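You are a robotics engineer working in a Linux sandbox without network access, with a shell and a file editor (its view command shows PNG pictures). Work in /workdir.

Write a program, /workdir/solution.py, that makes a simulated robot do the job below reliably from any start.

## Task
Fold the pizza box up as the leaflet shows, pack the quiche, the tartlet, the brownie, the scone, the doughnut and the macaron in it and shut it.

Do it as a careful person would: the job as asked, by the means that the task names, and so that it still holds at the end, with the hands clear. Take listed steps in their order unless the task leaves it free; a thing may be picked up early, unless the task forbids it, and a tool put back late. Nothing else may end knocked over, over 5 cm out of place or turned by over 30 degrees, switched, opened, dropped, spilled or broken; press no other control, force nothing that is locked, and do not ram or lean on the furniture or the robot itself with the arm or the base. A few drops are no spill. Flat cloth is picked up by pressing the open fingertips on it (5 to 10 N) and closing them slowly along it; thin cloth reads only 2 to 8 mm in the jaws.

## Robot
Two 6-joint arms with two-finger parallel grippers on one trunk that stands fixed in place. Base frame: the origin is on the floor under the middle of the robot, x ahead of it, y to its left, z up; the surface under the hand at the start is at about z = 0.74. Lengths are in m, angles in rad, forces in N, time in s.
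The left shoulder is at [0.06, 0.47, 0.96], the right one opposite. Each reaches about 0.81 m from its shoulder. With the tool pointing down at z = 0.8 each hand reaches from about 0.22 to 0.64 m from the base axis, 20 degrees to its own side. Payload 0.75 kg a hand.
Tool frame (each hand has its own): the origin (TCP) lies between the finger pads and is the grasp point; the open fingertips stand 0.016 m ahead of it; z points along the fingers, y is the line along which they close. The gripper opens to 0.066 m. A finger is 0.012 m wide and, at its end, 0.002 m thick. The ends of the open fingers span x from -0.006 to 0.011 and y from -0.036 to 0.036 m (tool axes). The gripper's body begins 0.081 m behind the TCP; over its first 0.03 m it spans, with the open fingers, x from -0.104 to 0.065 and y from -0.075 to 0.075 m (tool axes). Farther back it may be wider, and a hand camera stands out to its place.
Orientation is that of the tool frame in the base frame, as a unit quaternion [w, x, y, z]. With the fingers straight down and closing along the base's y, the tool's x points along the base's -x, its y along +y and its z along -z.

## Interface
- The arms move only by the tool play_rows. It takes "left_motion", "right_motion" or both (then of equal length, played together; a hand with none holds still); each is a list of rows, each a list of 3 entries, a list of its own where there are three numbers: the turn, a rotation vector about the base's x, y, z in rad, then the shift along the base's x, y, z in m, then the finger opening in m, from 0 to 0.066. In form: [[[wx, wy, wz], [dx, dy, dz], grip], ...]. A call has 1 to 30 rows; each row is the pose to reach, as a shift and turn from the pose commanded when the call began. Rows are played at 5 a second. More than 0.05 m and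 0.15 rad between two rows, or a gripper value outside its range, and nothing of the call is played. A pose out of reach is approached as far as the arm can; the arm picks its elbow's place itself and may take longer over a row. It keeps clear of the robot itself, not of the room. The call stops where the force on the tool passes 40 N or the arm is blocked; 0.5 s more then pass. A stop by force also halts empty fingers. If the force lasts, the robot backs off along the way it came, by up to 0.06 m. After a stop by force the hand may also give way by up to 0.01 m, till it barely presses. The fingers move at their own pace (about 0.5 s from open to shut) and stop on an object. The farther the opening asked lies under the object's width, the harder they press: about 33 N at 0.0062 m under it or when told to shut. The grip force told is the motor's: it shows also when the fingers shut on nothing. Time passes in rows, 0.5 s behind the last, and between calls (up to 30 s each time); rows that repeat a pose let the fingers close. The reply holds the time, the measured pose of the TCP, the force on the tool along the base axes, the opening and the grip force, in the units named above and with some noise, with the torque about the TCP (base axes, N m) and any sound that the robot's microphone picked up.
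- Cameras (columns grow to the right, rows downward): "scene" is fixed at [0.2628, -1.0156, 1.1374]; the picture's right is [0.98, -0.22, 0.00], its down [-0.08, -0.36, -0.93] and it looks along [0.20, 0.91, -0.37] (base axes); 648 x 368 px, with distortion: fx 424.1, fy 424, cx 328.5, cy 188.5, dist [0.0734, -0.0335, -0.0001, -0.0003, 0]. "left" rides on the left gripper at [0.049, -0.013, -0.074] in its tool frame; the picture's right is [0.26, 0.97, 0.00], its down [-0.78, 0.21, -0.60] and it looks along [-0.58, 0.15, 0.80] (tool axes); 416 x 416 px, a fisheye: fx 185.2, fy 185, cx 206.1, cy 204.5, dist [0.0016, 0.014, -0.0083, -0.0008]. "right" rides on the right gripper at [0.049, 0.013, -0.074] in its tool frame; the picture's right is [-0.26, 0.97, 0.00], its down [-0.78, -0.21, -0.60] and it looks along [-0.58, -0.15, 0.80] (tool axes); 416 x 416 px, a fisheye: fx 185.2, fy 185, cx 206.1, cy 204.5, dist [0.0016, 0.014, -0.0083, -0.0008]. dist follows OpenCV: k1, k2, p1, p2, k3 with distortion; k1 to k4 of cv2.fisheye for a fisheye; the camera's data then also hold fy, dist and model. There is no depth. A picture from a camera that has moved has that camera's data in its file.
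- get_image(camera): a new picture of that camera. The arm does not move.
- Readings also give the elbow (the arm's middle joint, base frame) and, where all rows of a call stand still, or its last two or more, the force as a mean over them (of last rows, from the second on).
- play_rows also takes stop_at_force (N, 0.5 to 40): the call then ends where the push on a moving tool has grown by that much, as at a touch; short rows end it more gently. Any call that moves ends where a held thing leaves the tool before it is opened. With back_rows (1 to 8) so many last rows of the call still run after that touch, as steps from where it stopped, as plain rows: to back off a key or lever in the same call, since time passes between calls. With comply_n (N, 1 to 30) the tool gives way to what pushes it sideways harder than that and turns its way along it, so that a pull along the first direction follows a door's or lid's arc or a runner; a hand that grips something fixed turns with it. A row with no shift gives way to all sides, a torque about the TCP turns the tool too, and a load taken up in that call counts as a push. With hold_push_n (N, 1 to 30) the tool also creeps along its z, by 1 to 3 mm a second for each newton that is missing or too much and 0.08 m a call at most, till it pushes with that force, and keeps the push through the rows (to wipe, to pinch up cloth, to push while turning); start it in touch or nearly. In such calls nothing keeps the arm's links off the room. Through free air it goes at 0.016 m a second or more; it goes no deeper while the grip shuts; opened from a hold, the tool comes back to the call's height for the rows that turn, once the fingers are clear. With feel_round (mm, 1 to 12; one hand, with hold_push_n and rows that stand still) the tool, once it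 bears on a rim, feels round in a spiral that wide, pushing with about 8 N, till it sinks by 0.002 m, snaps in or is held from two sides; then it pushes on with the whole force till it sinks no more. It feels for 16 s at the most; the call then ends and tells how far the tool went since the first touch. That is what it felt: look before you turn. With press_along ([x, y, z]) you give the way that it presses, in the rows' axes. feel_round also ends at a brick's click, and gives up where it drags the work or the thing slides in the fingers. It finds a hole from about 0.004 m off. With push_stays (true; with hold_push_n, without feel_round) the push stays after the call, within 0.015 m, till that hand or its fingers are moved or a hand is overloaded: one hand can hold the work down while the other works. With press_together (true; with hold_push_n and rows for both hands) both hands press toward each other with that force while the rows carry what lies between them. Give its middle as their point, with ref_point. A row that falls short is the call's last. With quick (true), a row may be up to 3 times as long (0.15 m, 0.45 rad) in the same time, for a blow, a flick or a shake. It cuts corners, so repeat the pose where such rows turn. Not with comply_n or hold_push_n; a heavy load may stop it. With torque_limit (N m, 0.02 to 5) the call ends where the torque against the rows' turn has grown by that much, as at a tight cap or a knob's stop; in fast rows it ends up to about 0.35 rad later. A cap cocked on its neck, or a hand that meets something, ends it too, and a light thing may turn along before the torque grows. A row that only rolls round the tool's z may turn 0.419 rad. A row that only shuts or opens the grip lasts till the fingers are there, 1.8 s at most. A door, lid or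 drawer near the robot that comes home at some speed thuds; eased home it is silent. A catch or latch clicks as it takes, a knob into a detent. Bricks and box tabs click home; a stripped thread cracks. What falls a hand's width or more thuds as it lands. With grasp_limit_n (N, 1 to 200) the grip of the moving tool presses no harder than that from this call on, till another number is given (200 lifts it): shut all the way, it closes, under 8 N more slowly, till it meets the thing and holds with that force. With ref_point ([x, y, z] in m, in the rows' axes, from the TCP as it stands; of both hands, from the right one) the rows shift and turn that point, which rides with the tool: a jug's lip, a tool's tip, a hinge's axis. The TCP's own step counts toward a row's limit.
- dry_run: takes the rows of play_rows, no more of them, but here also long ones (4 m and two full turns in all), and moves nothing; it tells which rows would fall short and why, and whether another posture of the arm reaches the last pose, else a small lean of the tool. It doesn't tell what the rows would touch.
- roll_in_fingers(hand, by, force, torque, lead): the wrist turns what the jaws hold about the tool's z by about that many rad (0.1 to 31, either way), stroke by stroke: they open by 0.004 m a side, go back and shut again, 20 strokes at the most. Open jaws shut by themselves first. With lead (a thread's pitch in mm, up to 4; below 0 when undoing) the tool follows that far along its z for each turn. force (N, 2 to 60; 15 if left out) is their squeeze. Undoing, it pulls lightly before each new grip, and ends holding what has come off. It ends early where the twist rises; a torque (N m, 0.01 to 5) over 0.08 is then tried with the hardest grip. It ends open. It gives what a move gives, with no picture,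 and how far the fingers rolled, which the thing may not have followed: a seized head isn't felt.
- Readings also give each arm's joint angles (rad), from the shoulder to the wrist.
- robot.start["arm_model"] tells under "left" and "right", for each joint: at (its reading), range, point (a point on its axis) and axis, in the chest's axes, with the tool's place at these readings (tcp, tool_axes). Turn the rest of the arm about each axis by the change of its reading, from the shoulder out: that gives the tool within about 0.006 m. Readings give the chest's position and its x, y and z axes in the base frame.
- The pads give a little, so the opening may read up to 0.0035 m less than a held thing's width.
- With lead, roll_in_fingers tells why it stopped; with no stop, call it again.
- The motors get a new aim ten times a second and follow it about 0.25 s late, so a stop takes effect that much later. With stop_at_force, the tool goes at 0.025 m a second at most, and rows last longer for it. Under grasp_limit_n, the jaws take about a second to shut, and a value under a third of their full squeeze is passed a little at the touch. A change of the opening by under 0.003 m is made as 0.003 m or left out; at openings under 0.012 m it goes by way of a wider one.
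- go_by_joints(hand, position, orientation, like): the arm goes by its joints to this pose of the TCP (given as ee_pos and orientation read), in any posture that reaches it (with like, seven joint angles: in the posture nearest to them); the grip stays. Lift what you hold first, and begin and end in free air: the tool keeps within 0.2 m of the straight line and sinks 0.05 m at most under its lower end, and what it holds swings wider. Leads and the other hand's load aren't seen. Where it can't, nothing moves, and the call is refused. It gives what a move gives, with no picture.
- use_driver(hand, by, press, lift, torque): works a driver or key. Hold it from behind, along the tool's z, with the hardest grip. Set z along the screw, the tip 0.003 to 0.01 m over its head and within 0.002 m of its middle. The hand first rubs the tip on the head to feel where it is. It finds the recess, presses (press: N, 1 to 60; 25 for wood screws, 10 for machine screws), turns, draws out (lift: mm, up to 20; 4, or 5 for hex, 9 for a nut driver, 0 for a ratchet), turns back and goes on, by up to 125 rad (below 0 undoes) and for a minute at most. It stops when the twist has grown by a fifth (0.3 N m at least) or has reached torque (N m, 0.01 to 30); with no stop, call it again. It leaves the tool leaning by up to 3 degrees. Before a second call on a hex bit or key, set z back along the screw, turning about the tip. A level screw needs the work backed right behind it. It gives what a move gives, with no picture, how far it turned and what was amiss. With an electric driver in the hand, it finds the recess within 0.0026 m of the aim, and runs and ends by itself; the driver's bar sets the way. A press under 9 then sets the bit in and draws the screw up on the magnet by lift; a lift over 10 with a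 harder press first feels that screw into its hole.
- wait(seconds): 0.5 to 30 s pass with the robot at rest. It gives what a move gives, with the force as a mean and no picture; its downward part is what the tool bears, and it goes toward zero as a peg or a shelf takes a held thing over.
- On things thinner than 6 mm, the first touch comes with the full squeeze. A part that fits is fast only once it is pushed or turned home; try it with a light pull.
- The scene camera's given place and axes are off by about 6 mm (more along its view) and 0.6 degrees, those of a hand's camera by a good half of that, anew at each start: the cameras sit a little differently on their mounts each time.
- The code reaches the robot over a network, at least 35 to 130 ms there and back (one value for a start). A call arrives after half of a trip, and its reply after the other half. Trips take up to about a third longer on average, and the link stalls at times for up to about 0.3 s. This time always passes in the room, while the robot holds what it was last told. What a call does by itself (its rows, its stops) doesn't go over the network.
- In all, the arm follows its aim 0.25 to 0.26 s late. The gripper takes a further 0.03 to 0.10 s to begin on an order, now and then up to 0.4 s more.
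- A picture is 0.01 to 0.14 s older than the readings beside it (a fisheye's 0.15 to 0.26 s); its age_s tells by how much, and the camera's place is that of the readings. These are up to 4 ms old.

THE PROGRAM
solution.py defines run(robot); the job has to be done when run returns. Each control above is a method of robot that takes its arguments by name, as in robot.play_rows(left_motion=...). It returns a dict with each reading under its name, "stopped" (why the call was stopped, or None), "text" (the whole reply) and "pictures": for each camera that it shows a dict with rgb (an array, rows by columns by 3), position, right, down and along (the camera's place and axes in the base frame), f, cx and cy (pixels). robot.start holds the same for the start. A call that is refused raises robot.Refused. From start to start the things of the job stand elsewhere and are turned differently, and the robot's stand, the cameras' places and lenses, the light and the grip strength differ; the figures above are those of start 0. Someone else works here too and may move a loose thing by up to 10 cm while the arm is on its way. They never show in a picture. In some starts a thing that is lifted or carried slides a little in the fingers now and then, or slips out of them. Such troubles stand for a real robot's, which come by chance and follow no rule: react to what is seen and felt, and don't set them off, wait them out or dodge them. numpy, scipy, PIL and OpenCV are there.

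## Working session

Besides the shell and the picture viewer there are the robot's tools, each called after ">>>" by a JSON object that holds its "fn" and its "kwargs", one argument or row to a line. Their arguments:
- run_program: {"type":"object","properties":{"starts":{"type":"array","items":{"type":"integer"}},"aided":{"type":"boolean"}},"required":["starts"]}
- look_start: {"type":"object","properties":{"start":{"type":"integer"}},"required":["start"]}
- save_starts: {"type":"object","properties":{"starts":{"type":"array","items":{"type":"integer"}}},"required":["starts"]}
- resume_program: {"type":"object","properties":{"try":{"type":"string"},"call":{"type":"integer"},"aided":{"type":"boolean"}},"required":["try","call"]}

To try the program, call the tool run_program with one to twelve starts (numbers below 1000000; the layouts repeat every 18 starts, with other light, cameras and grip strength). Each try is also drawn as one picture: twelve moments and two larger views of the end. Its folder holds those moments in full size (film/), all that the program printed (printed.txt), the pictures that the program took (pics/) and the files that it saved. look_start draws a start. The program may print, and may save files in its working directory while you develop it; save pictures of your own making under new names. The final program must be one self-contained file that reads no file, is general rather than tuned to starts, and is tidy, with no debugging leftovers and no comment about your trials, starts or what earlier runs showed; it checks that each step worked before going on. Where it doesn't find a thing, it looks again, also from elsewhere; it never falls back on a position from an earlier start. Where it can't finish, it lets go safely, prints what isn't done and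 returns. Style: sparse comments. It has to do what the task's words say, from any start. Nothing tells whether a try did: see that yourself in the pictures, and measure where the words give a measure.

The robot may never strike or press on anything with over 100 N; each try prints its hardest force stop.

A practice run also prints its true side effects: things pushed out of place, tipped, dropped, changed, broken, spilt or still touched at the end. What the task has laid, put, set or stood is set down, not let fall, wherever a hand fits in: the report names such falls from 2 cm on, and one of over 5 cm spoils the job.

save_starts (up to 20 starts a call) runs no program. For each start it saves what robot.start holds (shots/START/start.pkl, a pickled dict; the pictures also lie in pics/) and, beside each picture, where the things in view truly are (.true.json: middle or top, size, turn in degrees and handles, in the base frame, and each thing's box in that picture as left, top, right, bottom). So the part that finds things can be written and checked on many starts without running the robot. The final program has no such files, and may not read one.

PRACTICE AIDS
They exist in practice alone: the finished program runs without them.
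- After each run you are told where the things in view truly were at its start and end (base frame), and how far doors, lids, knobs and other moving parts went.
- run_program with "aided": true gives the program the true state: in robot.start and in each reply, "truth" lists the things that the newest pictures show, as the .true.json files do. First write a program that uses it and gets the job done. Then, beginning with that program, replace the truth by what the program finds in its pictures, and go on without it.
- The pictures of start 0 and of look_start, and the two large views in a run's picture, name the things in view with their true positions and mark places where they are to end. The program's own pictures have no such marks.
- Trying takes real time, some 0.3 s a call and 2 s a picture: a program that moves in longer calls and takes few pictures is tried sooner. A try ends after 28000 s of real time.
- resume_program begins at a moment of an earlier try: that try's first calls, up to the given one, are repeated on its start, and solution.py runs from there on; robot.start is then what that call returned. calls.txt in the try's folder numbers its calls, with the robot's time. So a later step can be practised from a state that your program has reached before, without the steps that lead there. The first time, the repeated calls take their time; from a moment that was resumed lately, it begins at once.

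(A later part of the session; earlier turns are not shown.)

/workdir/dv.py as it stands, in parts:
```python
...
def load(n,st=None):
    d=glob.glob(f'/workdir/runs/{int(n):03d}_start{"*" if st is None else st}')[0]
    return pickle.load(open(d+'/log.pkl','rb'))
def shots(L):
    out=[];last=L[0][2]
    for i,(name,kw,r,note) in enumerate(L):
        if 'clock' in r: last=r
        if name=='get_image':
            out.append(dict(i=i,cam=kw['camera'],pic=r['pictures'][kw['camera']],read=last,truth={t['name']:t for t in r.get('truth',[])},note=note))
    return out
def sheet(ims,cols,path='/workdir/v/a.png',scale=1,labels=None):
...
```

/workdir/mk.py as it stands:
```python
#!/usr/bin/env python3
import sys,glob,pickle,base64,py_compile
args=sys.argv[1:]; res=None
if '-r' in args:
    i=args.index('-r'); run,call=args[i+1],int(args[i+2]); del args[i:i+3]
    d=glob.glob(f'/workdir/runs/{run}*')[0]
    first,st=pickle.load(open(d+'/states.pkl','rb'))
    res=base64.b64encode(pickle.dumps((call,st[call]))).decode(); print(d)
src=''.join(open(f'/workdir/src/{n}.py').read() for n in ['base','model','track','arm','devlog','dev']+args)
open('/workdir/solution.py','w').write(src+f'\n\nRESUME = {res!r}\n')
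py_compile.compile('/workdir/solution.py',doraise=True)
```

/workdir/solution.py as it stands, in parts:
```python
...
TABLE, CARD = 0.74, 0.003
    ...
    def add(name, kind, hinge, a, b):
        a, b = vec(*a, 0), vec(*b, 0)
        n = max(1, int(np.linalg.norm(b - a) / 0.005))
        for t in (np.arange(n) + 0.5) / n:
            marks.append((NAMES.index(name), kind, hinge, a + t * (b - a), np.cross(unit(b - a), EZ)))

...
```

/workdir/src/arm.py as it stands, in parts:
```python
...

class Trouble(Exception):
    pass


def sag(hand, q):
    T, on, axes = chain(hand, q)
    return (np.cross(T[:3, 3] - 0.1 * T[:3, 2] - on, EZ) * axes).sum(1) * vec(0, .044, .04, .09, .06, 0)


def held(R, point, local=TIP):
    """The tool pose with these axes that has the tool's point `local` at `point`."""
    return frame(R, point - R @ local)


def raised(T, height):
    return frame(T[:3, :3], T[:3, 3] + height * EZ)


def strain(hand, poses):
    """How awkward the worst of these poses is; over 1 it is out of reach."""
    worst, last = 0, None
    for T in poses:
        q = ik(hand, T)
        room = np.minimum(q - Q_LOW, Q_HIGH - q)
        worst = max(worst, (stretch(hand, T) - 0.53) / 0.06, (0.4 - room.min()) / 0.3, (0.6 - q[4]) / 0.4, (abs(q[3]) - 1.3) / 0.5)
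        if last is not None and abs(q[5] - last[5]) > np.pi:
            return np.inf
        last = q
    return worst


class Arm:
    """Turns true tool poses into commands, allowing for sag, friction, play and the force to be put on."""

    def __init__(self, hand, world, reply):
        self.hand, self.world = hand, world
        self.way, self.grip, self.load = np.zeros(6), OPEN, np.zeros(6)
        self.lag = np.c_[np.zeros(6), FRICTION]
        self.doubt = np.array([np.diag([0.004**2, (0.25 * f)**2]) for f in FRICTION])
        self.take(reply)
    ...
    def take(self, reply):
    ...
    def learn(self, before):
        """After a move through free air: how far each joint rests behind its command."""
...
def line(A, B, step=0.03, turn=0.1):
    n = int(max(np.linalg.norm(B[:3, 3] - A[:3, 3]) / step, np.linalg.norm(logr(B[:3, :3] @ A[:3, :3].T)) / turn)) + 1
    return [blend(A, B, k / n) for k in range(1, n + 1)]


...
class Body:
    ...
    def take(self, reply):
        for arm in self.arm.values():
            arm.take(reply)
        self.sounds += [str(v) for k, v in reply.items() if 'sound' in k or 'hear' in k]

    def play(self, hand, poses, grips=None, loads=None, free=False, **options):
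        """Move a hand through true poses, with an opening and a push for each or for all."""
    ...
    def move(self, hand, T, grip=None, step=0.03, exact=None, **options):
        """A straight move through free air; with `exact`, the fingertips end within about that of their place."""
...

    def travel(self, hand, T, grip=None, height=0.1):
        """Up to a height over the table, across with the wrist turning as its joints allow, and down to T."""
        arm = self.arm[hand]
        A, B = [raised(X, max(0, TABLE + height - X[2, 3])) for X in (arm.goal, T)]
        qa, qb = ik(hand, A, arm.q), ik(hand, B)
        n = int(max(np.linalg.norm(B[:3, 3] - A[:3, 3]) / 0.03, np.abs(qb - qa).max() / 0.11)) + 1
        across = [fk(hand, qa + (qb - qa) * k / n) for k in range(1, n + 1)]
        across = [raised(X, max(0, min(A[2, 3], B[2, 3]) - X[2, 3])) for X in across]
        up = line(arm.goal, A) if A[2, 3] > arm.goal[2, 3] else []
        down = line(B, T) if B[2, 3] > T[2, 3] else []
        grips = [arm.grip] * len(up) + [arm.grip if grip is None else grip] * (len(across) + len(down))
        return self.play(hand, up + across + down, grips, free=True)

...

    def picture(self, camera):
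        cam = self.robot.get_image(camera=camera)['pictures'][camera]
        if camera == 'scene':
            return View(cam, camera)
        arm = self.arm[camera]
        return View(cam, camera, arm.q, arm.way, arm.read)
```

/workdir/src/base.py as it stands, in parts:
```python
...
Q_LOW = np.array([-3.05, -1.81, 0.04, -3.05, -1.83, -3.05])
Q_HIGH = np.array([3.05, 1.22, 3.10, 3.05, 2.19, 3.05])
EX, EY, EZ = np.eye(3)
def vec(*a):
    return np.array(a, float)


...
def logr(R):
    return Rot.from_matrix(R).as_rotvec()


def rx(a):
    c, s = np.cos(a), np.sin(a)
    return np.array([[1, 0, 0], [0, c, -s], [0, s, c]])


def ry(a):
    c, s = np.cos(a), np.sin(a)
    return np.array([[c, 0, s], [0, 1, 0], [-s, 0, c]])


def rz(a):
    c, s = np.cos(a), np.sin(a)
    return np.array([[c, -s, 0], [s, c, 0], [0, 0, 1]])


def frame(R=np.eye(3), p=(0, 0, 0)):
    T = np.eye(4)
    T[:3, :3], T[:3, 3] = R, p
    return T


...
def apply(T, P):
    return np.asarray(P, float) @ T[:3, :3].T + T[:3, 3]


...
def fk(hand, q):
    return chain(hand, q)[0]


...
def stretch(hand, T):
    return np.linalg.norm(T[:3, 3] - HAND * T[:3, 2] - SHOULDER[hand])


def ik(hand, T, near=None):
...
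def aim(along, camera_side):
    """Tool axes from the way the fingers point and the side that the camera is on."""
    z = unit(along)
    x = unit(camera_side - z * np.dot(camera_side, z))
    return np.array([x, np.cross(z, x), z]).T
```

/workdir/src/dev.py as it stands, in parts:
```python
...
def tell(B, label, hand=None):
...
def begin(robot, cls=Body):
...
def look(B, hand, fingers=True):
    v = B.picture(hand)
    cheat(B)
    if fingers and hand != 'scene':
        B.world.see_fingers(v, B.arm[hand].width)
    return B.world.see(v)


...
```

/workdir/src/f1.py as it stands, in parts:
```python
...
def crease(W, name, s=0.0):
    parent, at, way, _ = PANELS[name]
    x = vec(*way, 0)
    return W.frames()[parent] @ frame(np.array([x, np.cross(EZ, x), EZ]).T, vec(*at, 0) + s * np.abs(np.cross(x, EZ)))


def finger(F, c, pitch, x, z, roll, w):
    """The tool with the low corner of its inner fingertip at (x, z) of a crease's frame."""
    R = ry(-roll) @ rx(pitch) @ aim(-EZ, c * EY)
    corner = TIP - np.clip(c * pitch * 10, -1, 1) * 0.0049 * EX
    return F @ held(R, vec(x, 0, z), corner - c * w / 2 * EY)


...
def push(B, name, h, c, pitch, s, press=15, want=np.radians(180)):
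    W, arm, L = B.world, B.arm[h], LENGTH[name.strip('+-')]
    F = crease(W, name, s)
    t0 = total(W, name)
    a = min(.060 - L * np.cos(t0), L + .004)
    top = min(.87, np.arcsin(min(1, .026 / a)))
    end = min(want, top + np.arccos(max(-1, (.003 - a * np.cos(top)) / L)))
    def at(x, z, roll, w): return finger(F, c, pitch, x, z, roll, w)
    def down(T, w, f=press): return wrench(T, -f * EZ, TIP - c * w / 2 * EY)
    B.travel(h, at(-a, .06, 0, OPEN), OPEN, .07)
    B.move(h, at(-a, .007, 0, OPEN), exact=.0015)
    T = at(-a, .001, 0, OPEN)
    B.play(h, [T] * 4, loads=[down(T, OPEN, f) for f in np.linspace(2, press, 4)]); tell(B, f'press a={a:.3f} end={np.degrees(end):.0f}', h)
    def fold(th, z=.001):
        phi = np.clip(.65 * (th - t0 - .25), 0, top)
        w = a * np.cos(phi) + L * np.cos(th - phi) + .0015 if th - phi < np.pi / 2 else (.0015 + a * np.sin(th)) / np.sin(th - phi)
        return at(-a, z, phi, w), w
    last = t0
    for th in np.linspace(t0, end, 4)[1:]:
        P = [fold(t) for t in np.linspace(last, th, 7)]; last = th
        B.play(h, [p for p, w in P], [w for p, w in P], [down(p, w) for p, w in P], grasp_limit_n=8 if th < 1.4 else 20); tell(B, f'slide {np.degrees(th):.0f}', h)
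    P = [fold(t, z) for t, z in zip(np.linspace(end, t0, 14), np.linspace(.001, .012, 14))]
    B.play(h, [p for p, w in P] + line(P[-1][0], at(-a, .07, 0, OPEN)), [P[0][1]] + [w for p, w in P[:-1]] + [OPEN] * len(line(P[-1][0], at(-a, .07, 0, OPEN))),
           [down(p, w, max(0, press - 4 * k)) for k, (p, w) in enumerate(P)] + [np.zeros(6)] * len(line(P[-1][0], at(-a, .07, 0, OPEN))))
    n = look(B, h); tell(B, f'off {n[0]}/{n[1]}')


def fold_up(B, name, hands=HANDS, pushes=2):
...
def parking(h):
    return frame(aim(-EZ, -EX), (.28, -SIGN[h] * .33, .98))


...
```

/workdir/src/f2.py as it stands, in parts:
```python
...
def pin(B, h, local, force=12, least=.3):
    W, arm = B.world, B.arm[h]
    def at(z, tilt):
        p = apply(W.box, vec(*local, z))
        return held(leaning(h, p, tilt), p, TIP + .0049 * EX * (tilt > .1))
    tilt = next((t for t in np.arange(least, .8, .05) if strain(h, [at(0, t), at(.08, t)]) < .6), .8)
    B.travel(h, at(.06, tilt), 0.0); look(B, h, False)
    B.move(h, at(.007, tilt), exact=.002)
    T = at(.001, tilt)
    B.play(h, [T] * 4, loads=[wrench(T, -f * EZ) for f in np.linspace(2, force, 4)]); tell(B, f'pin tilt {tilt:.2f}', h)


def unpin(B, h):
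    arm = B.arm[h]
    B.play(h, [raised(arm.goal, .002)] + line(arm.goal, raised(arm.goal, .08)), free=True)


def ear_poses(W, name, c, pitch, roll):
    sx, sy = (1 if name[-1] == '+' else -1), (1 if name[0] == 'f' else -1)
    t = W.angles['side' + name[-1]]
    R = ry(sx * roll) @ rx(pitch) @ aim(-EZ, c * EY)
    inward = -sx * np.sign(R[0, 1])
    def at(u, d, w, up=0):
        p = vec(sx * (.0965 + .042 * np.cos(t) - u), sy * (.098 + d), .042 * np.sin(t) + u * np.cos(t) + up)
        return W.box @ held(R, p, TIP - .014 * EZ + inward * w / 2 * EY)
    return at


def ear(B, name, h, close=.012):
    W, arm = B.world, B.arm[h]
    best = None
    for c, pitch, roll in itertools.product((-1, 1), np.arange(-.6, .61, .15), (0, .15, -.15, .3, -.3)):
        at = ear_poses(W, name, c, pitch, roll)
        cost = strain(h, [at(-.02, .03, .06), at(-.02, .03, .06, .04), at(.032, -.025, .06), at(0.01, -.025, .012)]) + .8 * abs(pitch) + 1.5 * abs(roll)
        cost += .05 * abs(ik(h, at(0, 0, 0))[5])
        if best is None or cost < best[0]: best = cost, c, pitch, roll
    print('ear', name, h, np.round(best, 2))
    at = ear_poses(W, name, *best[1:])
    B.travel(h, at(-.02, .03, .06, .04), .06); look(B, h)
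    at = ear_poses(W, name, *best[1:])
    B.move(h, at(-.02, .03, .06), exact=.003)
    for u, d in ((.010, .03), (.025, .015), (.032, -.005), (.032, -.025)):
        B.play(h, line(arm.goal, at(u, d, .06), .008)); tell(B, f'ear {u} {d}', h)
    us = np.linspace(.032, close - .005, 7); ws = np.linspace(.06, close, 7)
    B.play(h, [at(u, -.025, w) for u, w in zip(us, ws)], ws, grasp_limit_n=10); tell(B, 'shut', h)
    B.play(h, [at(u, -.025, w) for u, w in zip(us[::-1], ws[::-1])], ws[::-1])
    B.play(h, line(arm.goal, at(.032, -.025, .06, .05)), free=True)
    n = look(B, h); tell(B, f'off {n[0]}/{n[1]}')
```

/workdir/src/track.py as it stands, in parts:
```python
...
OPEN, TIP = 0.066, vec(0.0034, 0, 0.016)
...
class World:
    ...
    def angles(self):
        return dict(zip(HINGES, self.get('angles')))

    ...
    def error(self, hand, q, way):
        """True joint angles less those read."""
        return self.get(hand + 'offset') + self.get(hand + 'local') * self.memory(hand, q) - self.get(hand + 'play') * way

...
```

>>> {"fn": "resume_program", "kwargs": {
  "try": "013_start15",
  "call": 89,
  "aided": true
}}

```text
start 15: the program ran to its end; ended at 225 s after 61 calls; force stops 0; side effects: tartbox right front ear is still touched; picture: runs/014_start15/film.png
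truly, at the start (base frame, m): pizza box middle [0.385, -0.156, 0.741], turned -178.0 degrees; quiche middle [0.52, 0.246, 0.759], turned 143.0 degrees; pizza box inside top [0.385, -0.158, 0.743], turned -178.0 degrees; tartlet middle [0.454, 0.294, 0.759], turned 143.0 degrees; brownie middle [0.471, 0.18, 0.76], turned 143.0 degrees; scone middle [0.405, 0.229, 0.763], turned 143.0 degrees; doughnut middle [0.422, 0.114, 0.761], turned 143.0 degrees; macaron middle [0.356, 0.163, 0.761], turned 143.0 degrees; pastry board middle [0.438, 0.204, 0.745], turned 143.0 degrees; pizza box right front ear middle [0.26, -0.033, 0.741], turned to -0.0 degrees (shut 90.0, open 0.0); pizza box right side middle [0.263, -0.16, 0.741], turned to 0.0 degrees (shut 90.0, open 0.0); pizza box front wall middle [0.381, -0.03, 0.741], turned to -0.0 degrees (shut 90.0, open 0.0); pizza box inner wall middle [0.379, 0.027, 0.741], turned to 0.0 degrees (shut 90.0, open 0.0); pizza box wall top middle [0.38, -0.001, 0.741], turned to -0.0 degrees (shut 90.0, open 0.0); pizza box right back ear middle [0.267, -0.286, 0.741], turned to 0.0 degrees (shut 90.0, open 0.0); pizza box left front ear middle [0.503, -0.026, 0.741], turned to -0.0 degrees (shut 90.0, open 0.0)
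truly, at the end (base frame, m): pizza box middle [0.299, -0.198, 0.742], turned -172.0 degrees; quiche middle [0.52, 0.246, 0.759], turned 143.0 degrees; pizza box inside top [0.299, -0.2, 0.743], turned -172.0 degrees; tartlet middle [0.454, 0.294, 0.759], turned 143.0 degrees; brownie middle [0.471, 0.18, 0.76], turned 143.0 degrees; scone middle [0.405, 0.229, 0.763], turned 143.0 degrees; doughnut middle [0.422, 0.114, 0.761], turned 143.0 degrees; macaron middle [0.356, 0.163, 0.761], turned 143.0 degrees; pizza box left front ear middle [0.383, -0.058, 0.766], turned to 1.3 degrees (shut 90.0, open 0.0); pizza box left back ear middle [0.418, -0.309, 0.766], turned to 1.2 degrees (shut 90.0, open 0.0); pizza box left side middle [0.401, -0.184, 0.766], turned to 74.3 degrees (shut 90.0, open 0.0); pizza box back wall middle [0.316, -0.324, 0.742], turned to -0.0 degrees (shut 90.0, open 0.0); pizza box right back ear middle [0.215, -0.337, 0.766], turned to -0.1 degrees (shut 90.0, open 0.0); pizza box lid middle [0.333, -0.444, 0.741], turned to 0.0 degrees (shut 90.0, open 0.0); pizza box front wall middle [0.281, -0.072, 0.742], turned to 0.2 degrees (shut 90.0, open 0.0); pizza box left lid wing middle [0.444, -0.432, 0.742], turned to 0.1 degrees (shut 90.0, open 0.0)
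truly, parts that move: pizza box right front ear turns from 90 (shut) to 0 (open) degrees: -0 at the start, -8 to -0 on the way, -0 at the end; pizza box right side turns from 90 (shut) to 0 (open) degrees: 0 at the start, 0 to 141 on the way, 77 at the end; pizza box front wall turns from 90 (shut) to 0 (open) degrees: -0 at the start, -0.1 to 1.3 on the way, 0.2 at the end; pizza box inner wall turns from 90 (shut) to 0 (open) degrees: 0 at the start, 0 to 1 on the way, 1 at the end; pizza box wall top turns from 90 (shut) to 0 (open) degrees: -0 at the start, -0.5 to 0.4 on the way, -0.5 at the end; pizza box right back ear turns from 90 (shut) to 0 (open) degrees: 0 at the start, -8.1 to 0.1 on the way, -0.1 at the end; pizza box left front ear turns from 90 (shut) to 0 (open) degrees: -0 at the start, -1.4 to 2.9 on the way, 1.3 at the end; pizza box right lid wing turns from 90 (shut) to 0 (open) degrees: 0 at the start, 0 to 0.1 on the way, 0.1 at the end
032 -0.005: r off(-0.0,-4.4,-1.5) w60.0 g0 F(-0,-2,1)
102 ear 0.032 -0.025: r off(-0.5,-3.7,-2.5) w60.0 g0 F(0,-3,1)
103 shut: r off(-0.1,-3.7,-3.7) w11.6 g0 F(0,0,1)
106 off 92/121:
ear back ear+ right [ 0.06 -1.    0.    0.  ]
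110 ear 0.01 0.03: s+=98 be+=8 r off(1.7,-1.0,-2.0) w59.1 g0 F(4,1,-2)
111 ear 0.025 0.015: s+=112 back=-2 box(347,-162,744,5,t1) r off(4.2,-8.1,-1.0) w59.0 g0 F(5,-1,-0)
112 ear 0.032 -0.005: s+=115 be+=1 back=-0 box(346,-162,742,5,t0) r off(4.7,-7.8,1.3) w59.0 g0 F(4,-1,-1)
113 ear 0.032 -0.025: s+=117 r off(4.4,-7.7,1.8) w59.0 g0 F(0,-3,2)
114 shut: s+=95 r off(3.5,1.4,2.8) w21.3 g0 F(0,0,2)
117 off 78/93: s+=75 box(337,-165,742,2,t0)
stopped: None row 10 (row 10: joint 4, 6 at its end (1 is at the shoulder); short by 0.022 m and 0.035 rad)
stopped: None row 2 (row 2: joint 4, 6 at its end (1 is at the shoulder); short by 0.013 m and 0.052 rad)
stopped: None row 1 (row 1: joint 4, 6 at its end (1 is at the shoulder); short by 0.024 m and 0.052 rad)
124 pin tilt 0.80: box(336,-163,742,2,t0) r off(0.0,0.0,0.0) w0.0 g0 F(-1,-1,1)
ear front ear- left [ 0.37  1.   -0.3   0.  ]
stopped: None row 6 (row 6: the arm would meet the robot's body; short by 0.004 m and 0.017 rad)
stopped: None row 1 (row 1: the arm would meet the robot's body; short by 0.016 m and 0.035 rad)
stopped: stopped in row 1 (left hand): the arm was blocked (hand on the robot's body); the commanded pose is now the measured one
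128 ear 0.01 0.03: l off(0.0,0.0,0.0) w60.0 g0 F(0,0,2)
129 ear 0.025 0.015: l off(2.8,-4.6,12.0) w60.0 g0 F(-2,4,2)
stopped: None row 1 (row 1: the arm would meet the robot's body; short by 0.009 m and 0.017 rad)
130 ear 0.032 -0.005: l off(0.0,0.0,0.0) w60.0 g0 F(-1,3,0)
131 ear 0.032 -0.025: l off(2.1,-7.1,11.1) w60.1 g0 F(-0,4,1)
stopped: None row 1 (row 1: the arm would meet the robot's body; short by 0.009 m and 0.017 rad)
132 shut: l off(0.0,0.0,0.0) w60.1 g0 F(-1,4,1)
stopped: None row 1 (row 1: the arm would meet the robot's body; short by 0.01 m and 0.017 rad)
135 off 105/130:
ear front ear+ left [ 1.52  1.   -0.6  -0.15]
141 ear 0.01 0.03: fe+=2 box(318,-172,741,6,t0) l off(-0.2,-0.7,-1.3) w60.2 g0 F(3,-4,-1)
142 ear 0.025 0.015: box(310,-179,741,7,t0) l off(-0.6,1.9,-3.9) w60.2 g0 F(0,1,-1)
143 ear 0.032 -0.005: s+=73 fe+=1 box(302,-192,741,8,t0) l off(1.0,2.9,-1.9) w60.2 g0 F(-3,6,2)
144 ear 0.032 -0.025: box(300,-197,741,8,t0) l off(0.9,3.2,-2.0) w60.2 g0 F(-3,6,1)
145 shut: l off(-0.3,0.7,-2.6) w11.6 g0 F(-3,4,1)
148 off 56/58:
```

```bash
cd /workdir && head -14 runs/014_start15/printed.txt; ls runs/014_start15/pics runs/014_start15/film| tr '\n' ' '; tail -2 runs/014_start15/calls.txt
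```

```text
95 pin tilt 0.30: s+=75 s-=77 box(347,-162,742,5,t0) l off(2.0,-1.8,5.5) w0.0 g17 F(-0,3,20)
ear back ear- right [ 0.21 -1.   -0.15  0.  ]
stopped: None row 20 (row 20: the arm would meet the robot's body; short by 0.006 m and 0.07 rad)
stopped: None row 1 (row 1: the arm would meet the robot's body; short by 0.023 m and 0.087 rad)
stopped: None row 4 (row 4: the arm would meet the robot's body; short by 0.009 m and 0.035 rad)
99 ear 0.01 0.03: r off(0.0,0.0,0.0) w60.0 g0 F(-0,1,1)
100 ear 0.025 0.015: r off(-0.3,-2.4,-1.8) w60.0 g0 F(-2,-1,1)
101 ear 0.032 -0.005: r off(-0.0,-4.4,-1.5) w60.0 g0 F(-0,-2,1)
102 ear 0.032 -0.025: r off(-0.5,-3.7,-2.5) w60.0 g0 F(0,-3,1)
103 shut: r off(-0.1,-3.7,-3.7) w11.6 g0 F(0,0,1)
106 off 92/121:
ear back ear+ right [ 0.06 -1.    0.    0.  ]
110 ear 0.01 0.03: s+=98 be+=8 r off(1.7,-1.0,-2.0) w59.1 g0 F(4,1,-2)
111 ear 0.025 0.015: s+=112 back=-2 box(347,-162,744,5,t1) r off(4.2,-8.1,-1.0) w59.0 g0 F(5,-1,-0)
runs/014_start15/film: 00_0s.png 01_21s.png 02_40s.png 03_54s.png 04_75s.png 05_93s.png 06_114s.png 07_137s.png 08_158s.png 09_176s.png 10_205s.png 11_225s.png  runs/014_start15/pics: 110_scene.json 110_scene.png 112_left.json 112_left.png 119_right.json 119_right.png 130_right.json 130_right.png 132_right.json 132_right.png 142_right.json 142_right.png 144_scene.json 144_scene.png 147_right.json 147_right.png 152_left.json 152_left.png 162_left.json 162_left.png 164_left.json 164_left.png 176_left.json 176_left.png 178_scene.json 178_scene.png 149 225.1 s play_rows
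150 225.2 s get_image
```

View /workdir/runs/014_start15/film.png

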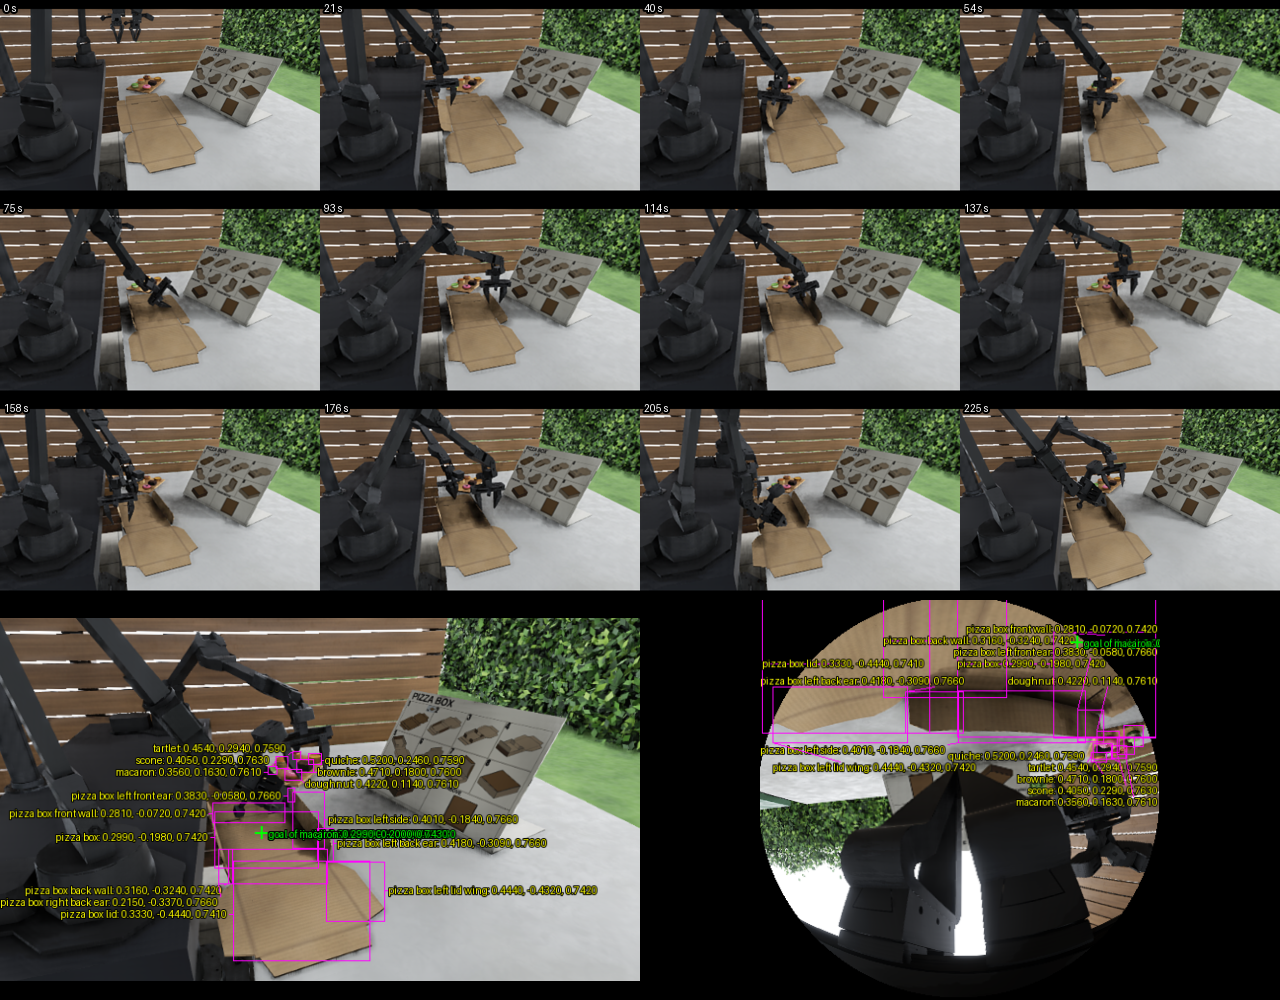

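```bash
cd /workdir && python3 - <<'E'
import re
s=open('src/arm.py').read()
a=s.index('    def travel(self'); b=s.index('    def picture(self')
s=s[:a]+'''    def travel(self, hand, T, grip=None, height=0.11, **options):
        """Up to a height over the table, across by the joints, and down to T."""
        arm = self.arm[hand]
        A, B = [raised(X, max(0, TABLE + height - X[2, 3])) for X in (arm.goal, T)]
        qa, qb = ik(hand, A, arm.q), ik(hand, B)
        if np.abs(qb - qa).max() < 0.5 and np.linalg.norm(B[:3, 3] - A[:3, 3]) < 0.04:
            return self.move(hand, T, grip, **options)
        sink = min(A[2, 3], B[2, 3]) - min(fk(hand, qa + (qb - qa) * t)[2, 3] for t in np.linspace(0, 1, 9))
        A, B = raised(A, sink), raised(B, sink)
        if A[2, 3] > arm.goal[2, 3] + 0.005:
            self.move(hand, A)
        self.jump(hand, B)
        return self.move(hand, T, grip, **options)

    def jump(self, hand, T):
        """Go by the joints, which also makes the commanded pose known again."""
        arm = self.arm[hand]
        q = ik(hand, T) - self.world.error(hand, ik(hand, T), 0)
        q = q + sag(hand, q)
        C, before = fk(hand, q), arm.q
        x, y, z, w = Rot.from_matrix(C[:3, :3]).as_quat()
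        self.take(self.robot.go_by_joints(hand=hand, position=C[:3, 3].tolist(), orientation=[w, x, y, z],
                                          like=np.insert(q, 2, 0).tolist()))
        arm.way = np.where(np.abs(arm.q - before) > 0.01, np.sign(arm.q - before), arm.way)
        arm.command, arm.goal, arm.wanted, arm.load = C, arm.pose, arm.q, np.zeros(6)
        arm.learn(before)

'''+s[b:]
a=s.index('def strain'); b=s.index('class Arm')
s=s[:a]+'''HULL = np.array([(0, .036, .016), (0, -.036, .016), (.065, 0, -.075), (-.104, 0, -.085), (0, .055, -.04), (0, -.055, -.04),
                 (0, .075, -.081), (0, -.075, -.081)])


def strain(hand, poses):
    """How awkward the worst stretch of this path is; over 1 it can't be played."""
    path = poses[:1] + [T for A, B in zip(poses, poses[1:]) for T in line(A, B, 0.05, 0.2)]
    worst, q = 0, None
    for T in path:
        last, q = q, ik(hand, T, q)
        hull = apply(T, HULL)
        worst = max(worst, (stretch(hand, T) - 0.53) / 0.06, (0.4 - np.minimum(q - Q_LOW, Q_HIGH - q).min()) / 0.3,
                    1 - np.maximum(hull[:, 0] - DECK[0], hull[:, 2] - DECK[1]).min() / 0.02,
                    (0.5 - q[4]) / 0.4 if last is None else (np.abs(q - last).max() - 0.25) / 0.5)
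    return worst


'''+s[b:]
s=s.replace("class Trouble","DECK = (0.17, 0.84)\n\n\nclass Trouble").replace("1e-3\n\n\nDECK","1e-3\nDECK")
open('src/arm.py','w').write(s)
s=open('src/f2.py').read()
a=s.index('def ear_poses')
s=s[:a].replace("tilt = next((t for t in np.arange(least, .8, .05) if strain(h, [at(0, t), at(.08, t)]) < .6), .8)","tilt = min(np.arange(-.2, .8, .05), key=lambda t: strain(h, [at(.08, t), at(0, t)]) + abs(t - least))")+'''
def ear_poses(W, name, c, pitch, roll):
    sx, sy = (1 if name[-1] == '+' else -1), (1 if name[0] == 'f' else -1)
    t = W.angles['side' + name[-1]]
    R = ry(sx * roll) @ rx(pitch) @ aim(-EZ, c * EY)
    inward = -sx * np.sign(R[0, 1])
    def at(th, up=0):
        u, d = .046 * np.sin(th) - .008 * np.clip(1.8 - th, 0, 1), .046 * np.cos(th) + .009 - np.interp(th, [1.6, 2.8], [0, .004])
        w = np.clip(u + np.interp(th, [1.5, 2.1], [.02, .005]), 0.002, OPEN)
        p = vec(sx * (.0965 + .042 * np.cos(t) - u), sy * (.098 + d), .042 * np.sin(t) + u * np.cos(t) + up)
        return W.box @ held(R, p, TIP - .016 * EZ + inward * w / 2 * EY), w
    return at


def ear(B, name, h, end=3.0):
    W, arm = B.world, B.arm[h]
    best = None
    for c, pitch, roll in itertools.product((-1, 1), np.arange(-.6, .61, .15), (0, .15, -.15, .3, -.3)):
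        at = ear_poses(W, name, c, pitch, roll)
        cost = strain(h, [at(-.3, .04)[0], at(-.3)[0], at(1.5)[0], at(3)[0]]) + .8 * abs(pitch) + 1.5 * abs(roll)
        cost += .05 * abs(ik(h, at(0)[0])[5])
        if best is None or cost < best[0]: best = cost, c, pitch, roll
    print('ear', name, h, np.round(best, 2))
    at = ear_poses(W, name, *best[1:])
    B.travel(h, *at(-.3, .045)); look(B, h)
    at = ear_poses(W, name, *best[1:])
    B.move(h, *at(-.3), exact=.003)
    marks = [-.3, .5, 1, 1.5, 2, 2.5, end]
    for a, b in zip(marks, marks[1:]):
        P, ws = zip(*[at(t) for t in np.linspace(a, b, 5)[1:]])
        B.play(h, P, ws, grasp_limit_n=15); tell(B, f'ear {np.degrees(b):.0f}', h)
    P, ws = zip(*[at(t) for t in np.linspace(end, 1.2, 12)[1:]] + [at(1.2, .025), at(1.2, .05)])
    B.play(h, P, ws, free=True)
    n = look(B, h); tell(B, f'off {n[0]}/{n[1]}')


def place(B, h, x, y, yaw, side='side-', s=0.0):
    W, arm = B.world, B.arm[h]
    sx = 1 if side[-1] == '+' else -1
    target = frame(rz(yaw), (x, y, TABLE + CARD / 2))
    t = W.angles[side]
    def at(box, c, pitch, up=0):
        return box @ held(rx(pitch) @ aim(-EZ, c * EY), vec(sx * (.0965 + .04 * np.cos(t)), s, .028 + up))
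    c, pitch = min(itertools.product((-1, 1), np.arange(-.6, .61, .15)), key=lambda k: abs(k[1]) + strain(h, [at(W.box, *k, .05), at(W.box, *k), at(target, *k)]))
    B.travel(h, at(W.box, c, pitch, .05), .035); look(B, h)
    B.move(h, at(W.box, c, pitch), exact=.002)
    B.play(h, [arm.goal] * 3, 0.0, grasp_limit_n=20); tell(B, 'gripped', h)
    B.move(h, at(target, c, pitch), step=.008); tell(B, 'moved', h)
    B.play(h, [arm.goal] * 3 + line(arm.goal, at(target, c, pitch, .06)), .035)
    n = look(B, h); tell(B, f'off {n[0]}/{n[1]}')
'''
open('src/f2.py','w').write(s)
E
cat > src/e11.py <<'E'


def job(robot):
    B = begin(robot); W = B.world
    h = 'right'
    for y in (-.1,):
      for z in (.76, .80, .82, .84, .86):
        T = held(aim(-EZ, -EY), vec(.30, y, z))
        A = B.arm[h].command
        rows = [[logr(T[:3, :3] @ A[:3, :3].T).tolist(), (T[:3, 3] - A[:3, 3] - d * EX).tolist(), .066] for d in np.arange(0, .14, .005)]
        print(z, robot.dry_run(right_motion=rows)['text'][:200])
    place(B, 'right', .40, -.17, 0)
    pin(B, 'left', (0, .16))
    for name in ('back ear-', 'back ear+'):
        ear(B, name, 'right')
    unpin(B, 'left')
    B.picture('scene')
    pin(B, 'right', (0, -.16))
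    for name in ('front ear-', 'front ear+'):
        ear(B, name, 'left')
    unpin(B, 'right')
    B.picture('scene')
E
./mk.py f1 f2 e11 -r 013 89
```

```text
/workdir/runs/013_start15
```

>>> {"fn": "resume_program", "kwargs": {
  "try": "013_start15",
  "call": 89,
  "aided": true
}}

```text
start 15: the program ran to its end; ended at 238 s after 79 calls; force stops 0; side effects: none; picture: runs/015_start15/film.png
truly, at the start (base frame, m): pizza box middle [0.385, -0.156, 0.741], turned -178.0 degrees; quiche middle [0.52, 0.246, 0.759], turned 143.0 degrees; pizza box inside top [0.385, -0.158, 0.743], turned -178.0 degrees; tartlet middle [0.454, 0.294, 0.759], turned 143.0 degrees; brownie middle [0.471, 0.18, 0.76], turned 143.0 degrees; scone middle [0.405, 0.229, 0.763], turned 143.0 degrees; doughnut middle [0.422, 0.114, 0.761], turned 143.0 degrees; macaron middle [0.356, 0.163, 0.761], turned 143.0 degrees; pastry board middle [0.438, 0.204, 0.745], turned 143.0 degrees; pizza box right front ear middle [0.26, -0.033, 0.741], turned to -0.0 degrees (shut 90.0, open 0.0); pizza box right side middle [0.263, -0.16, 0.741], turned to 0.0 degrees (shut 90.0, open 0.0); pizza box front wall middle [0.381, -0.03, 0.741], turned to -0.0 degrees (shut 90.0, open 0.0); pizza box inner wall middle [0.379, 0.027, 0.741], turned to 0.0 degrees (shut 90.0, open 0.0); pizza box wall top middle [0.38, -0.001, 0.741], turned to -0.0 degrees (shut 90.0, open 0.0); pizza box right back ear middle [0.267, -0.286, 0.741], turned to 0.0 degrees (shut 90.0, open 0.0); pizza box left front ear middle [0.503, -0.026, 0.741], turned to -0.0 degrees (shut 90.0, open 0.0)
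truly, at the end (base frame, m): pizza box middle [0.367, -0.199, 0.741], turned -172.0 degrees; quiche middle [0.52, 0.246, 0.759], turned 143.0 degrees; pizza box inside top [0.368, -0.201, 0.743], turned -172.0 degrees; tartlet middle [0.454, 0.294, 0.759], turned 143.0 degrees; brownie middle [0.471, 0.18, 0.76], turned 143.0 degrees; scone middle [0.405, 0.229, 0.763], turned 143.0 degrees; doughnut middle [0.422, 0.114, 0.761], turned 143.0 degrees; macaron middle [0.356, 0.163, 0.761], turned 143.0 degrees; pizza box left front ear middle [0.445, -0.06, 0.767], turned to 13.5 degrees (shut 90.0, open 0.0); pizza box left back ear middle [0.457, -0.286, 0.773], turned to 89.4 degrees (shut 90.0, open 0.0); pizza box left side middle [0.469, -0.184, 0.766], turned to 74.9 degrees (shut 90.0, open 0.0); pizza box back wall middle [0.385, -0.324, 0.741], turned to -0.0 degrees (shut 90.0, open 0.0); pizza box right back ear middle [0.304, -0.307, 0.774], turned to 90.4 degrees (shut 90.0, open 0.0); pizza box front wall middle [0.349, -0.073, 0.742], turned to 0.1 degrees (shut 90.0, open 0.0); pizza box wall top middle [0.345, -0.045, 0.742], turned to -0.5 degrees (shut 90.0, open 0.0); pizza box inner wall middle [0.341, -0.018, 0.742], turned to 0.5 degrees (shut 90.0, open 0.0)
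truly, parts that move: pizza box right front ear turns from 90 (shut) to 0 (open) degrees: -0 at the start, -0 to 172 on the way, 92.6 at the end; pizza box right side turns from 90 (shut) to 0 (open) degrees: 0 at the start, 0 to 89.8 on the way, 71.7 at the end; pizza box front wall turns from 90 (shut) to 0 (open) degrees: -0 at the start, -0 to 0.6 on the way, 0.1 at the end; pizza box inner wall turns from 90 (shut) to 0 (open) degrees: 0 at the start, 0 to 0.6 on the way, 0.5 at the end; pizza box wall top turns from 90 (shut) to 0 (open) degrees: -0 at the start, -0.5 to -0 on the way, -0.5 at the end; pizza box right back ear turns from 90 (shut) to 0 (open) degrees: 0 at the start, -0.1 to 172 on the way, 90.4 at the end; pizza box left front ear turns from 90 (shut) to 0 (open) degrees: -0 at the start, -1.3 to 26.8 on the way, 13.5 at the end; pizza box right lid wing turns from 90 (shut) to 0 (open) degrees: 0.1 at the start, 0.1 to 0.2 on the way, 0.2 at the end
ar 29: be-=24 r off(-2.9,-3.1,-1.6) w33.5 g0 F(-2,-3,0)
113 ear 57: s-=83 be-=60 r off(-0.5,-2.4,-1.4) w52.1 g0 F(-1,-2,1)
114 ear 86: be-=92 r off(-0.6,-1.5,-0.5) w62.0 g0 F(-1,-2,0)
115 ear 115: s-=81 be-=123 r off(-0.9,-2.1,-0.1) w49.0 g0 F(-0,-2,0)
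116 ear 143: s-=75 be-=151 r off(-0.2,-2.0,0.3) w32.3 g0 F(-1,-2,1)
117 ear 172: be-=172 box(394,-174,741,1,t0) r off(6.2,0.1,2.8) w12.6 g6 F(4,-1,8)
119 off 131/165: s-=68 be-=91
ear back ear+ right [ 0.06 -1.    0.    0.  ]
125 ear 29: be+=26 r off(1.9,-4.8,-1.8) w33.8 g0 F(4,-1,-2)
126 ear 57: be+=58 r off(0.4,-3.3,-0.6) w52.4 g0 F(3,-0,-1)
127 ear 86: s+=79 be+=89 r off(1.0,-2.4,1.5) w61.9 g0 F(-2,-2,-0)
128 ear 115: s+=76 be+=119 r off(0.9,-2.9,0.8) w49.6 g0 F(-2,-2,0)
129 ear 143: s+=73 be+=149 r off(-0.1,-2.3,0.9) w32.1 g0 F(-3,-3,1)
130 ear 172: s+=71 be+=172 r off(-0.2,-4.8,3.7) w12.6 g7 F(-7,-6,6)
132 off 128/149: s+=69 be+=90
140 pin tilt 0.25: r off(-0.8,-0.8,1.1) w0.0 g10 F(-2,-2,20)
ear front ear- left [ 1.04  1.   -0.3   0.  ]
146 ear 29: fe-=21 l off(-0.2,2.2,-2.4) w34.3 g0 F(-3,4,2)
147 ear 57: fe-=51 box(394,-174,744,1,t1) l off(0.9,2.5,-2.1) w52.8 g0 F(-2,4,0)
148 ear 86: s-=78 fe-=82 l off(3.9,4.1,-1.9) w63.7 g0 F(-2,5,0)
149 ear 115: s-=74 fe-=118 box(394,-173,742,1,t0) l off(4.5,3.6,-0.1) w49.6 g0 F(-1,5,1)
150 ear 143: s-=72 fe-=150 l off(5.5,3.5,0.3) w32.6 g0 F(-2,6,1)
stopped: stopped in row 4 (left hand): the held thing left the tool; the commanded pose is now the measured one
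151 ear 172: s-=82 fe-=172 l off(0.0,0.0,0.0) w9.1 g17 F(0,3,2)
153 off 181/203: s-=72 fe-=93
ear front ear+ left [ 2.5 -1.  -0.6  0. ]
159 ear 29: fe+=12 box(392,-174,742,2,t0) l off(5.2,7.1,-5.1) w33.8 g0 F(6,-4,-2)
160 ear 57: fe+=27 box(386,-183,742,3,t0) l off(3.8,6.2,-3.9) w52.6 g0 F(-6,7,1)
161 ear 86: s+=79 fe+=23 box(378,-194,741,5,t0) l off(6.9,7.5,-2.5) w63.1 g0 F(-5,5,0)
stopped: None row 2 (row 2: joint 2 at its end (1 is at the shoulder); short by 0.007 m and 0.0 rad)
162 ear 115: fe+=18 box(374,-198,742,6,t0) l off(0.0,0.0,0.0) w59.0 g0 F(-4,6,1)
stopped: None row 1 (row 1: joint 2 at its end (1 is at the shoulder); short by 0.02 m and 0.017 rad)
163 ear 143: fe+=14 box(369,-199,741,8,t0) l off(0.0,0.0,0.0) w43.7 g0 F(-4,4,0)
stopped: None row 1 (row 1: joint 2 at its end (1 is at the shoulder); short by 0.012 m and 0.0 rad)
164 ear 172: s+=75 l off(0.0,0.0,0.0) w28.1 g0 F(-1,1,0)
stopped: None row 1 (row 1: joint 2 at its end (1 is at the shoulder); short by 0.008 m and 0.0 rad)
166 off 48/49:
```

```bash
cd /workdir && head -20 runs/015_start15/printed.txt | cut -c1-260; python3 - <<'E'
from dv import *
L=load(15)
for n,kw,r,_ in L[1:3]: print(r['text'][:900])
S=shots(L)
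sheet([s['pic']['rgb'] for s in S if s['cam']=='scene']+[s['pic']['rgb'] for s in S if s['cam']!='scene'][-4:-2],2)
E
```

```text
0.76 right hand would fall short: row 14, 15, 16, 17, 18, 19, 20, 21, 22, 23, 24, 25, 26, 27, 28, 29 (row 14: the arm would meet the robot's body; short by 0.003 m and 0.0 rad; no clear posture reaches the
0.8 right hand would fall short: row 16, 17, 18, 19, 20, 21, 22, 23, 24, 25, 26, 27, 28, 29 (row 16: the arm would meet the robot's body; short by 0.003 m and 0.0 rad; no clear posture reaches the last po
0.82 right hand would fall short: row 18, 19, 20, 21, 22, 23, 24, 25, 26, 27, 28, 29 (row 18: the arm would meet the robot's body; short by 0.004 m and 0.0 rad; no clear posture reaches the last pose from 
0.84 every row is in reach
0.86 every row is in reach
99 gripped: s+=75 s-=88 box(343,-162,741,5,t0) r off(1.4,0.8,0.0) w2.3 g18 F(-1,-1,1)
100 moved: s-=90 box(393,-172,742,1,t0) r off(-0.9,1.5,1.1) w2.0 g23 F(-3,-2,3)
102 off 98/103: s-=78
107 pin tilt 0.40: l off(7.7,3.0,2.6) w0.0 g18 F(-1,6,16)
ear back ear- right [ 0.06 -1.    0.    0.  ]
112 ear 29: be-=24 r off(-2.9,-3.1,-1.6) w33.5 g0 F(-2,-3,0)
113 ear 57: s-=83 be-=60 r off(-0.5,-2.4,-1.4) w52.1 g0 F(-1,-2,1)
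114 ear 86: be-=92 r off(-0.6,-1.5,-0.5) w62.0 g0 F(-1,-2,0)
115 ear 115: s-=81 be-=123 r off(-0.9,-2.1,-0.1) w49.0 g0 F(-0,-2,0)
116 ear 143: s-=75 be-=151 r off(-0.2,-2.0,0.3) w32.3 g0 F(-1,-2,1)
117 ear 172: be-=172 box(394,-174,741,1,t0) r off(6.2,0.1,2.8) w12.6 g6 F(4,-1,8)
119 off 131/165: s-=68 be-=91
ear back ear+ right [ 0.06 -1.    0.    0.  ]
125 ear 29: be+=26 r off(1.9,-4.8,-1.8) w33.8 g0 F(4,-1,-2)
126 ear 57: be+=58 r off(0.4,-3.3,-0.6) w52.4 g0 F(3,-0,-1)
right hand would fall short: row 14, 15, 16, 17, 18, 19, 20, 21, 22, 23, 24, 25, 26, 27, 28, 29 (row 14: the arm would meet the robot's body; short by 0.003 m and 0.0 rad; no clear posture reaches the last pose from here)
right hand would fall short: row 16, 17, 18, 19, 20, 21, 22, 23, 24, 25, 26, 27, 28, 29 (row 16: the arm would meet the robot's body; short by 0.003 m and 0.0 rad; no clear posture reaches the last pose from here)
```

View /workdir/v/a.png

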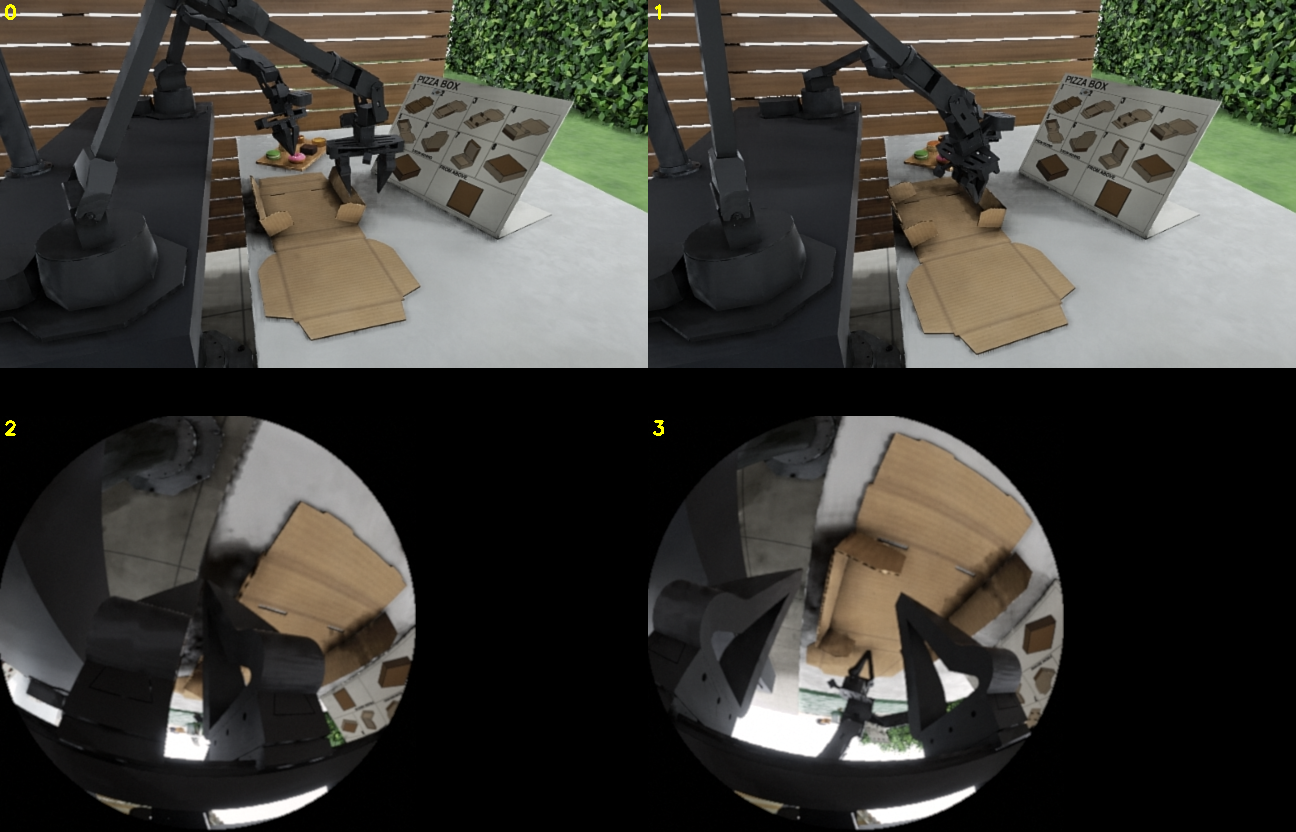

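```bash
cd /workdir && sed -i 's/DECK = (0.17, 0.84)/DECK = (0.182, 0.84)/; s/hull\[:, 2\] - DECK\[1\]).min() \/ 0.02/hull[:, 2] - DECK[1]).min() \/ 0.015/' src/arm.py && python3 - <<'E'
s=open('src/f1.py').read()
s=s.replace("a = min(.060 - L * np.cos(t0), L + .004)","a = min(.060 - L * np.cos(t0), .028 if name == 'top' else L + .004)")
s=s.replace("        return at(-a, z, phi, w), w\n","        w = min(OPEN, w + .004 * (name == 'top') * min(1, th / 2))\n        return at(-a, z, phi, w), w\n")
open('src/f1.py','w').write(s)
E
cat > src/f3.py <<'E'


def straddle(W, c, pitch, s, outer, inner):
    """The tool with its fingertips at two points (ahead, up) of the front crease."""
    d = np.subtract(inner, outer)
    w = np.linalg.norm(d)
    F = crease(W, 'front', s)
    return finger(F, c, pitch, *inner, -np.arctan2(d[1], -d[0]), w), w


def roll_over(B, h):
    W, arm = B.world, B.arm[h]
    def jaws(outer, tilt, w=OPEN): return outer, np.add(outer, w * vec(-np.cos(tilt), np.sin(tilt)))
    def over(psi, r=.036):
        hinge = vec(-.007 * np.sin(psi / 2), .05 + .007 * np.cos(psi / 2))
        return (.0015, np.interp(psi, [1.5, 2.1, 2.6], [.03, .02, .014])), hinge + r * vec(-np.sin(psi), np.cos(psi)) + .0015 * vec(np.cos(psi), np.sin(psi))
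    rise = [jaws((.075, .075), .45), jaws((.072, .018), .45), jaws((.05, .018), .55), jaws((.025, .024), .72), jaws((.0015, .033), .75)]
    best = min((strain(h, [straddle(W, c, p, s, *k)[0] for k in rise + [over(1.5), over(3.14)]]) + abs(p) + 5 * abs(s), c, p, s)
               for c in (-1, 1) for p in np.arange(-.6, .61, .1) for s in (0, -.015, .015))
    print('roll', np.round(best, 2))
    def at(k): return straddle(W, *best[1:], *k)
    B.travel(h, *at(rise[0])); look(B, h)
    B.move(h, *at(rise[1]), exact=.002); tell(B, 'behind', h)
    for k in rise[2:]:
        B.play(h, line(arm.goal, at(k)[0], .006, .05)); tell(B, 'rise', h)
    B.picture('scene')
    B.play(h, line(arm.goal, at(over(1.4))[0], .006, .05), at(over(1.4))[1]); tell(B, 'on', h)
    marks = [1.4, 1.8, 2.2, 2.6, 3.0, 3.14]
    for a, b in zip(marks, marks[1:]):
        P, ws = zip(*[at(over(t)) for t in np.linspace(a, b, 5)[1:]])
        B.play(h, P, ws, grasp_limit_n=200); tell(B, f'over {np.degrees(b):.0f}', h)
    B.play(h, [arm.goal] * 3, 0.0); tell(B, 'squeeze', h)
    B.picture('scene')
    B.play(h, [arm.goal] * 3, .03); tell(B, 'open', h)
    B.move(h, raised(arm.goal, .08))
    n = look(B, h); tell(B, f'off {n[0]}/{n[1]}')
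E
cat > src/e12.py <<'E'


def job(robot):
    B = begin(robot); W = B.world
    unpin(B, 'right')
    pin(B, 'left', (-.07, .19))
    ear(B, 'front ear+', 'right')
    unpin(B, 'left')
    B.travel('left', parking('left'))
    fold_up(B, 'top', ['right'], 1)
    B.picture('scene')
    place(B, 'right', .37, -.14, 0)
    pin(B, 'right', (0, -.07))
    roll_over(B, 'left')
    unpin(B, 'right')
    B.picture('scene')
E
./mk.py f1 f2 f3 e12 -r 015 153
```

```text
/workdir/runs/015_start15
```

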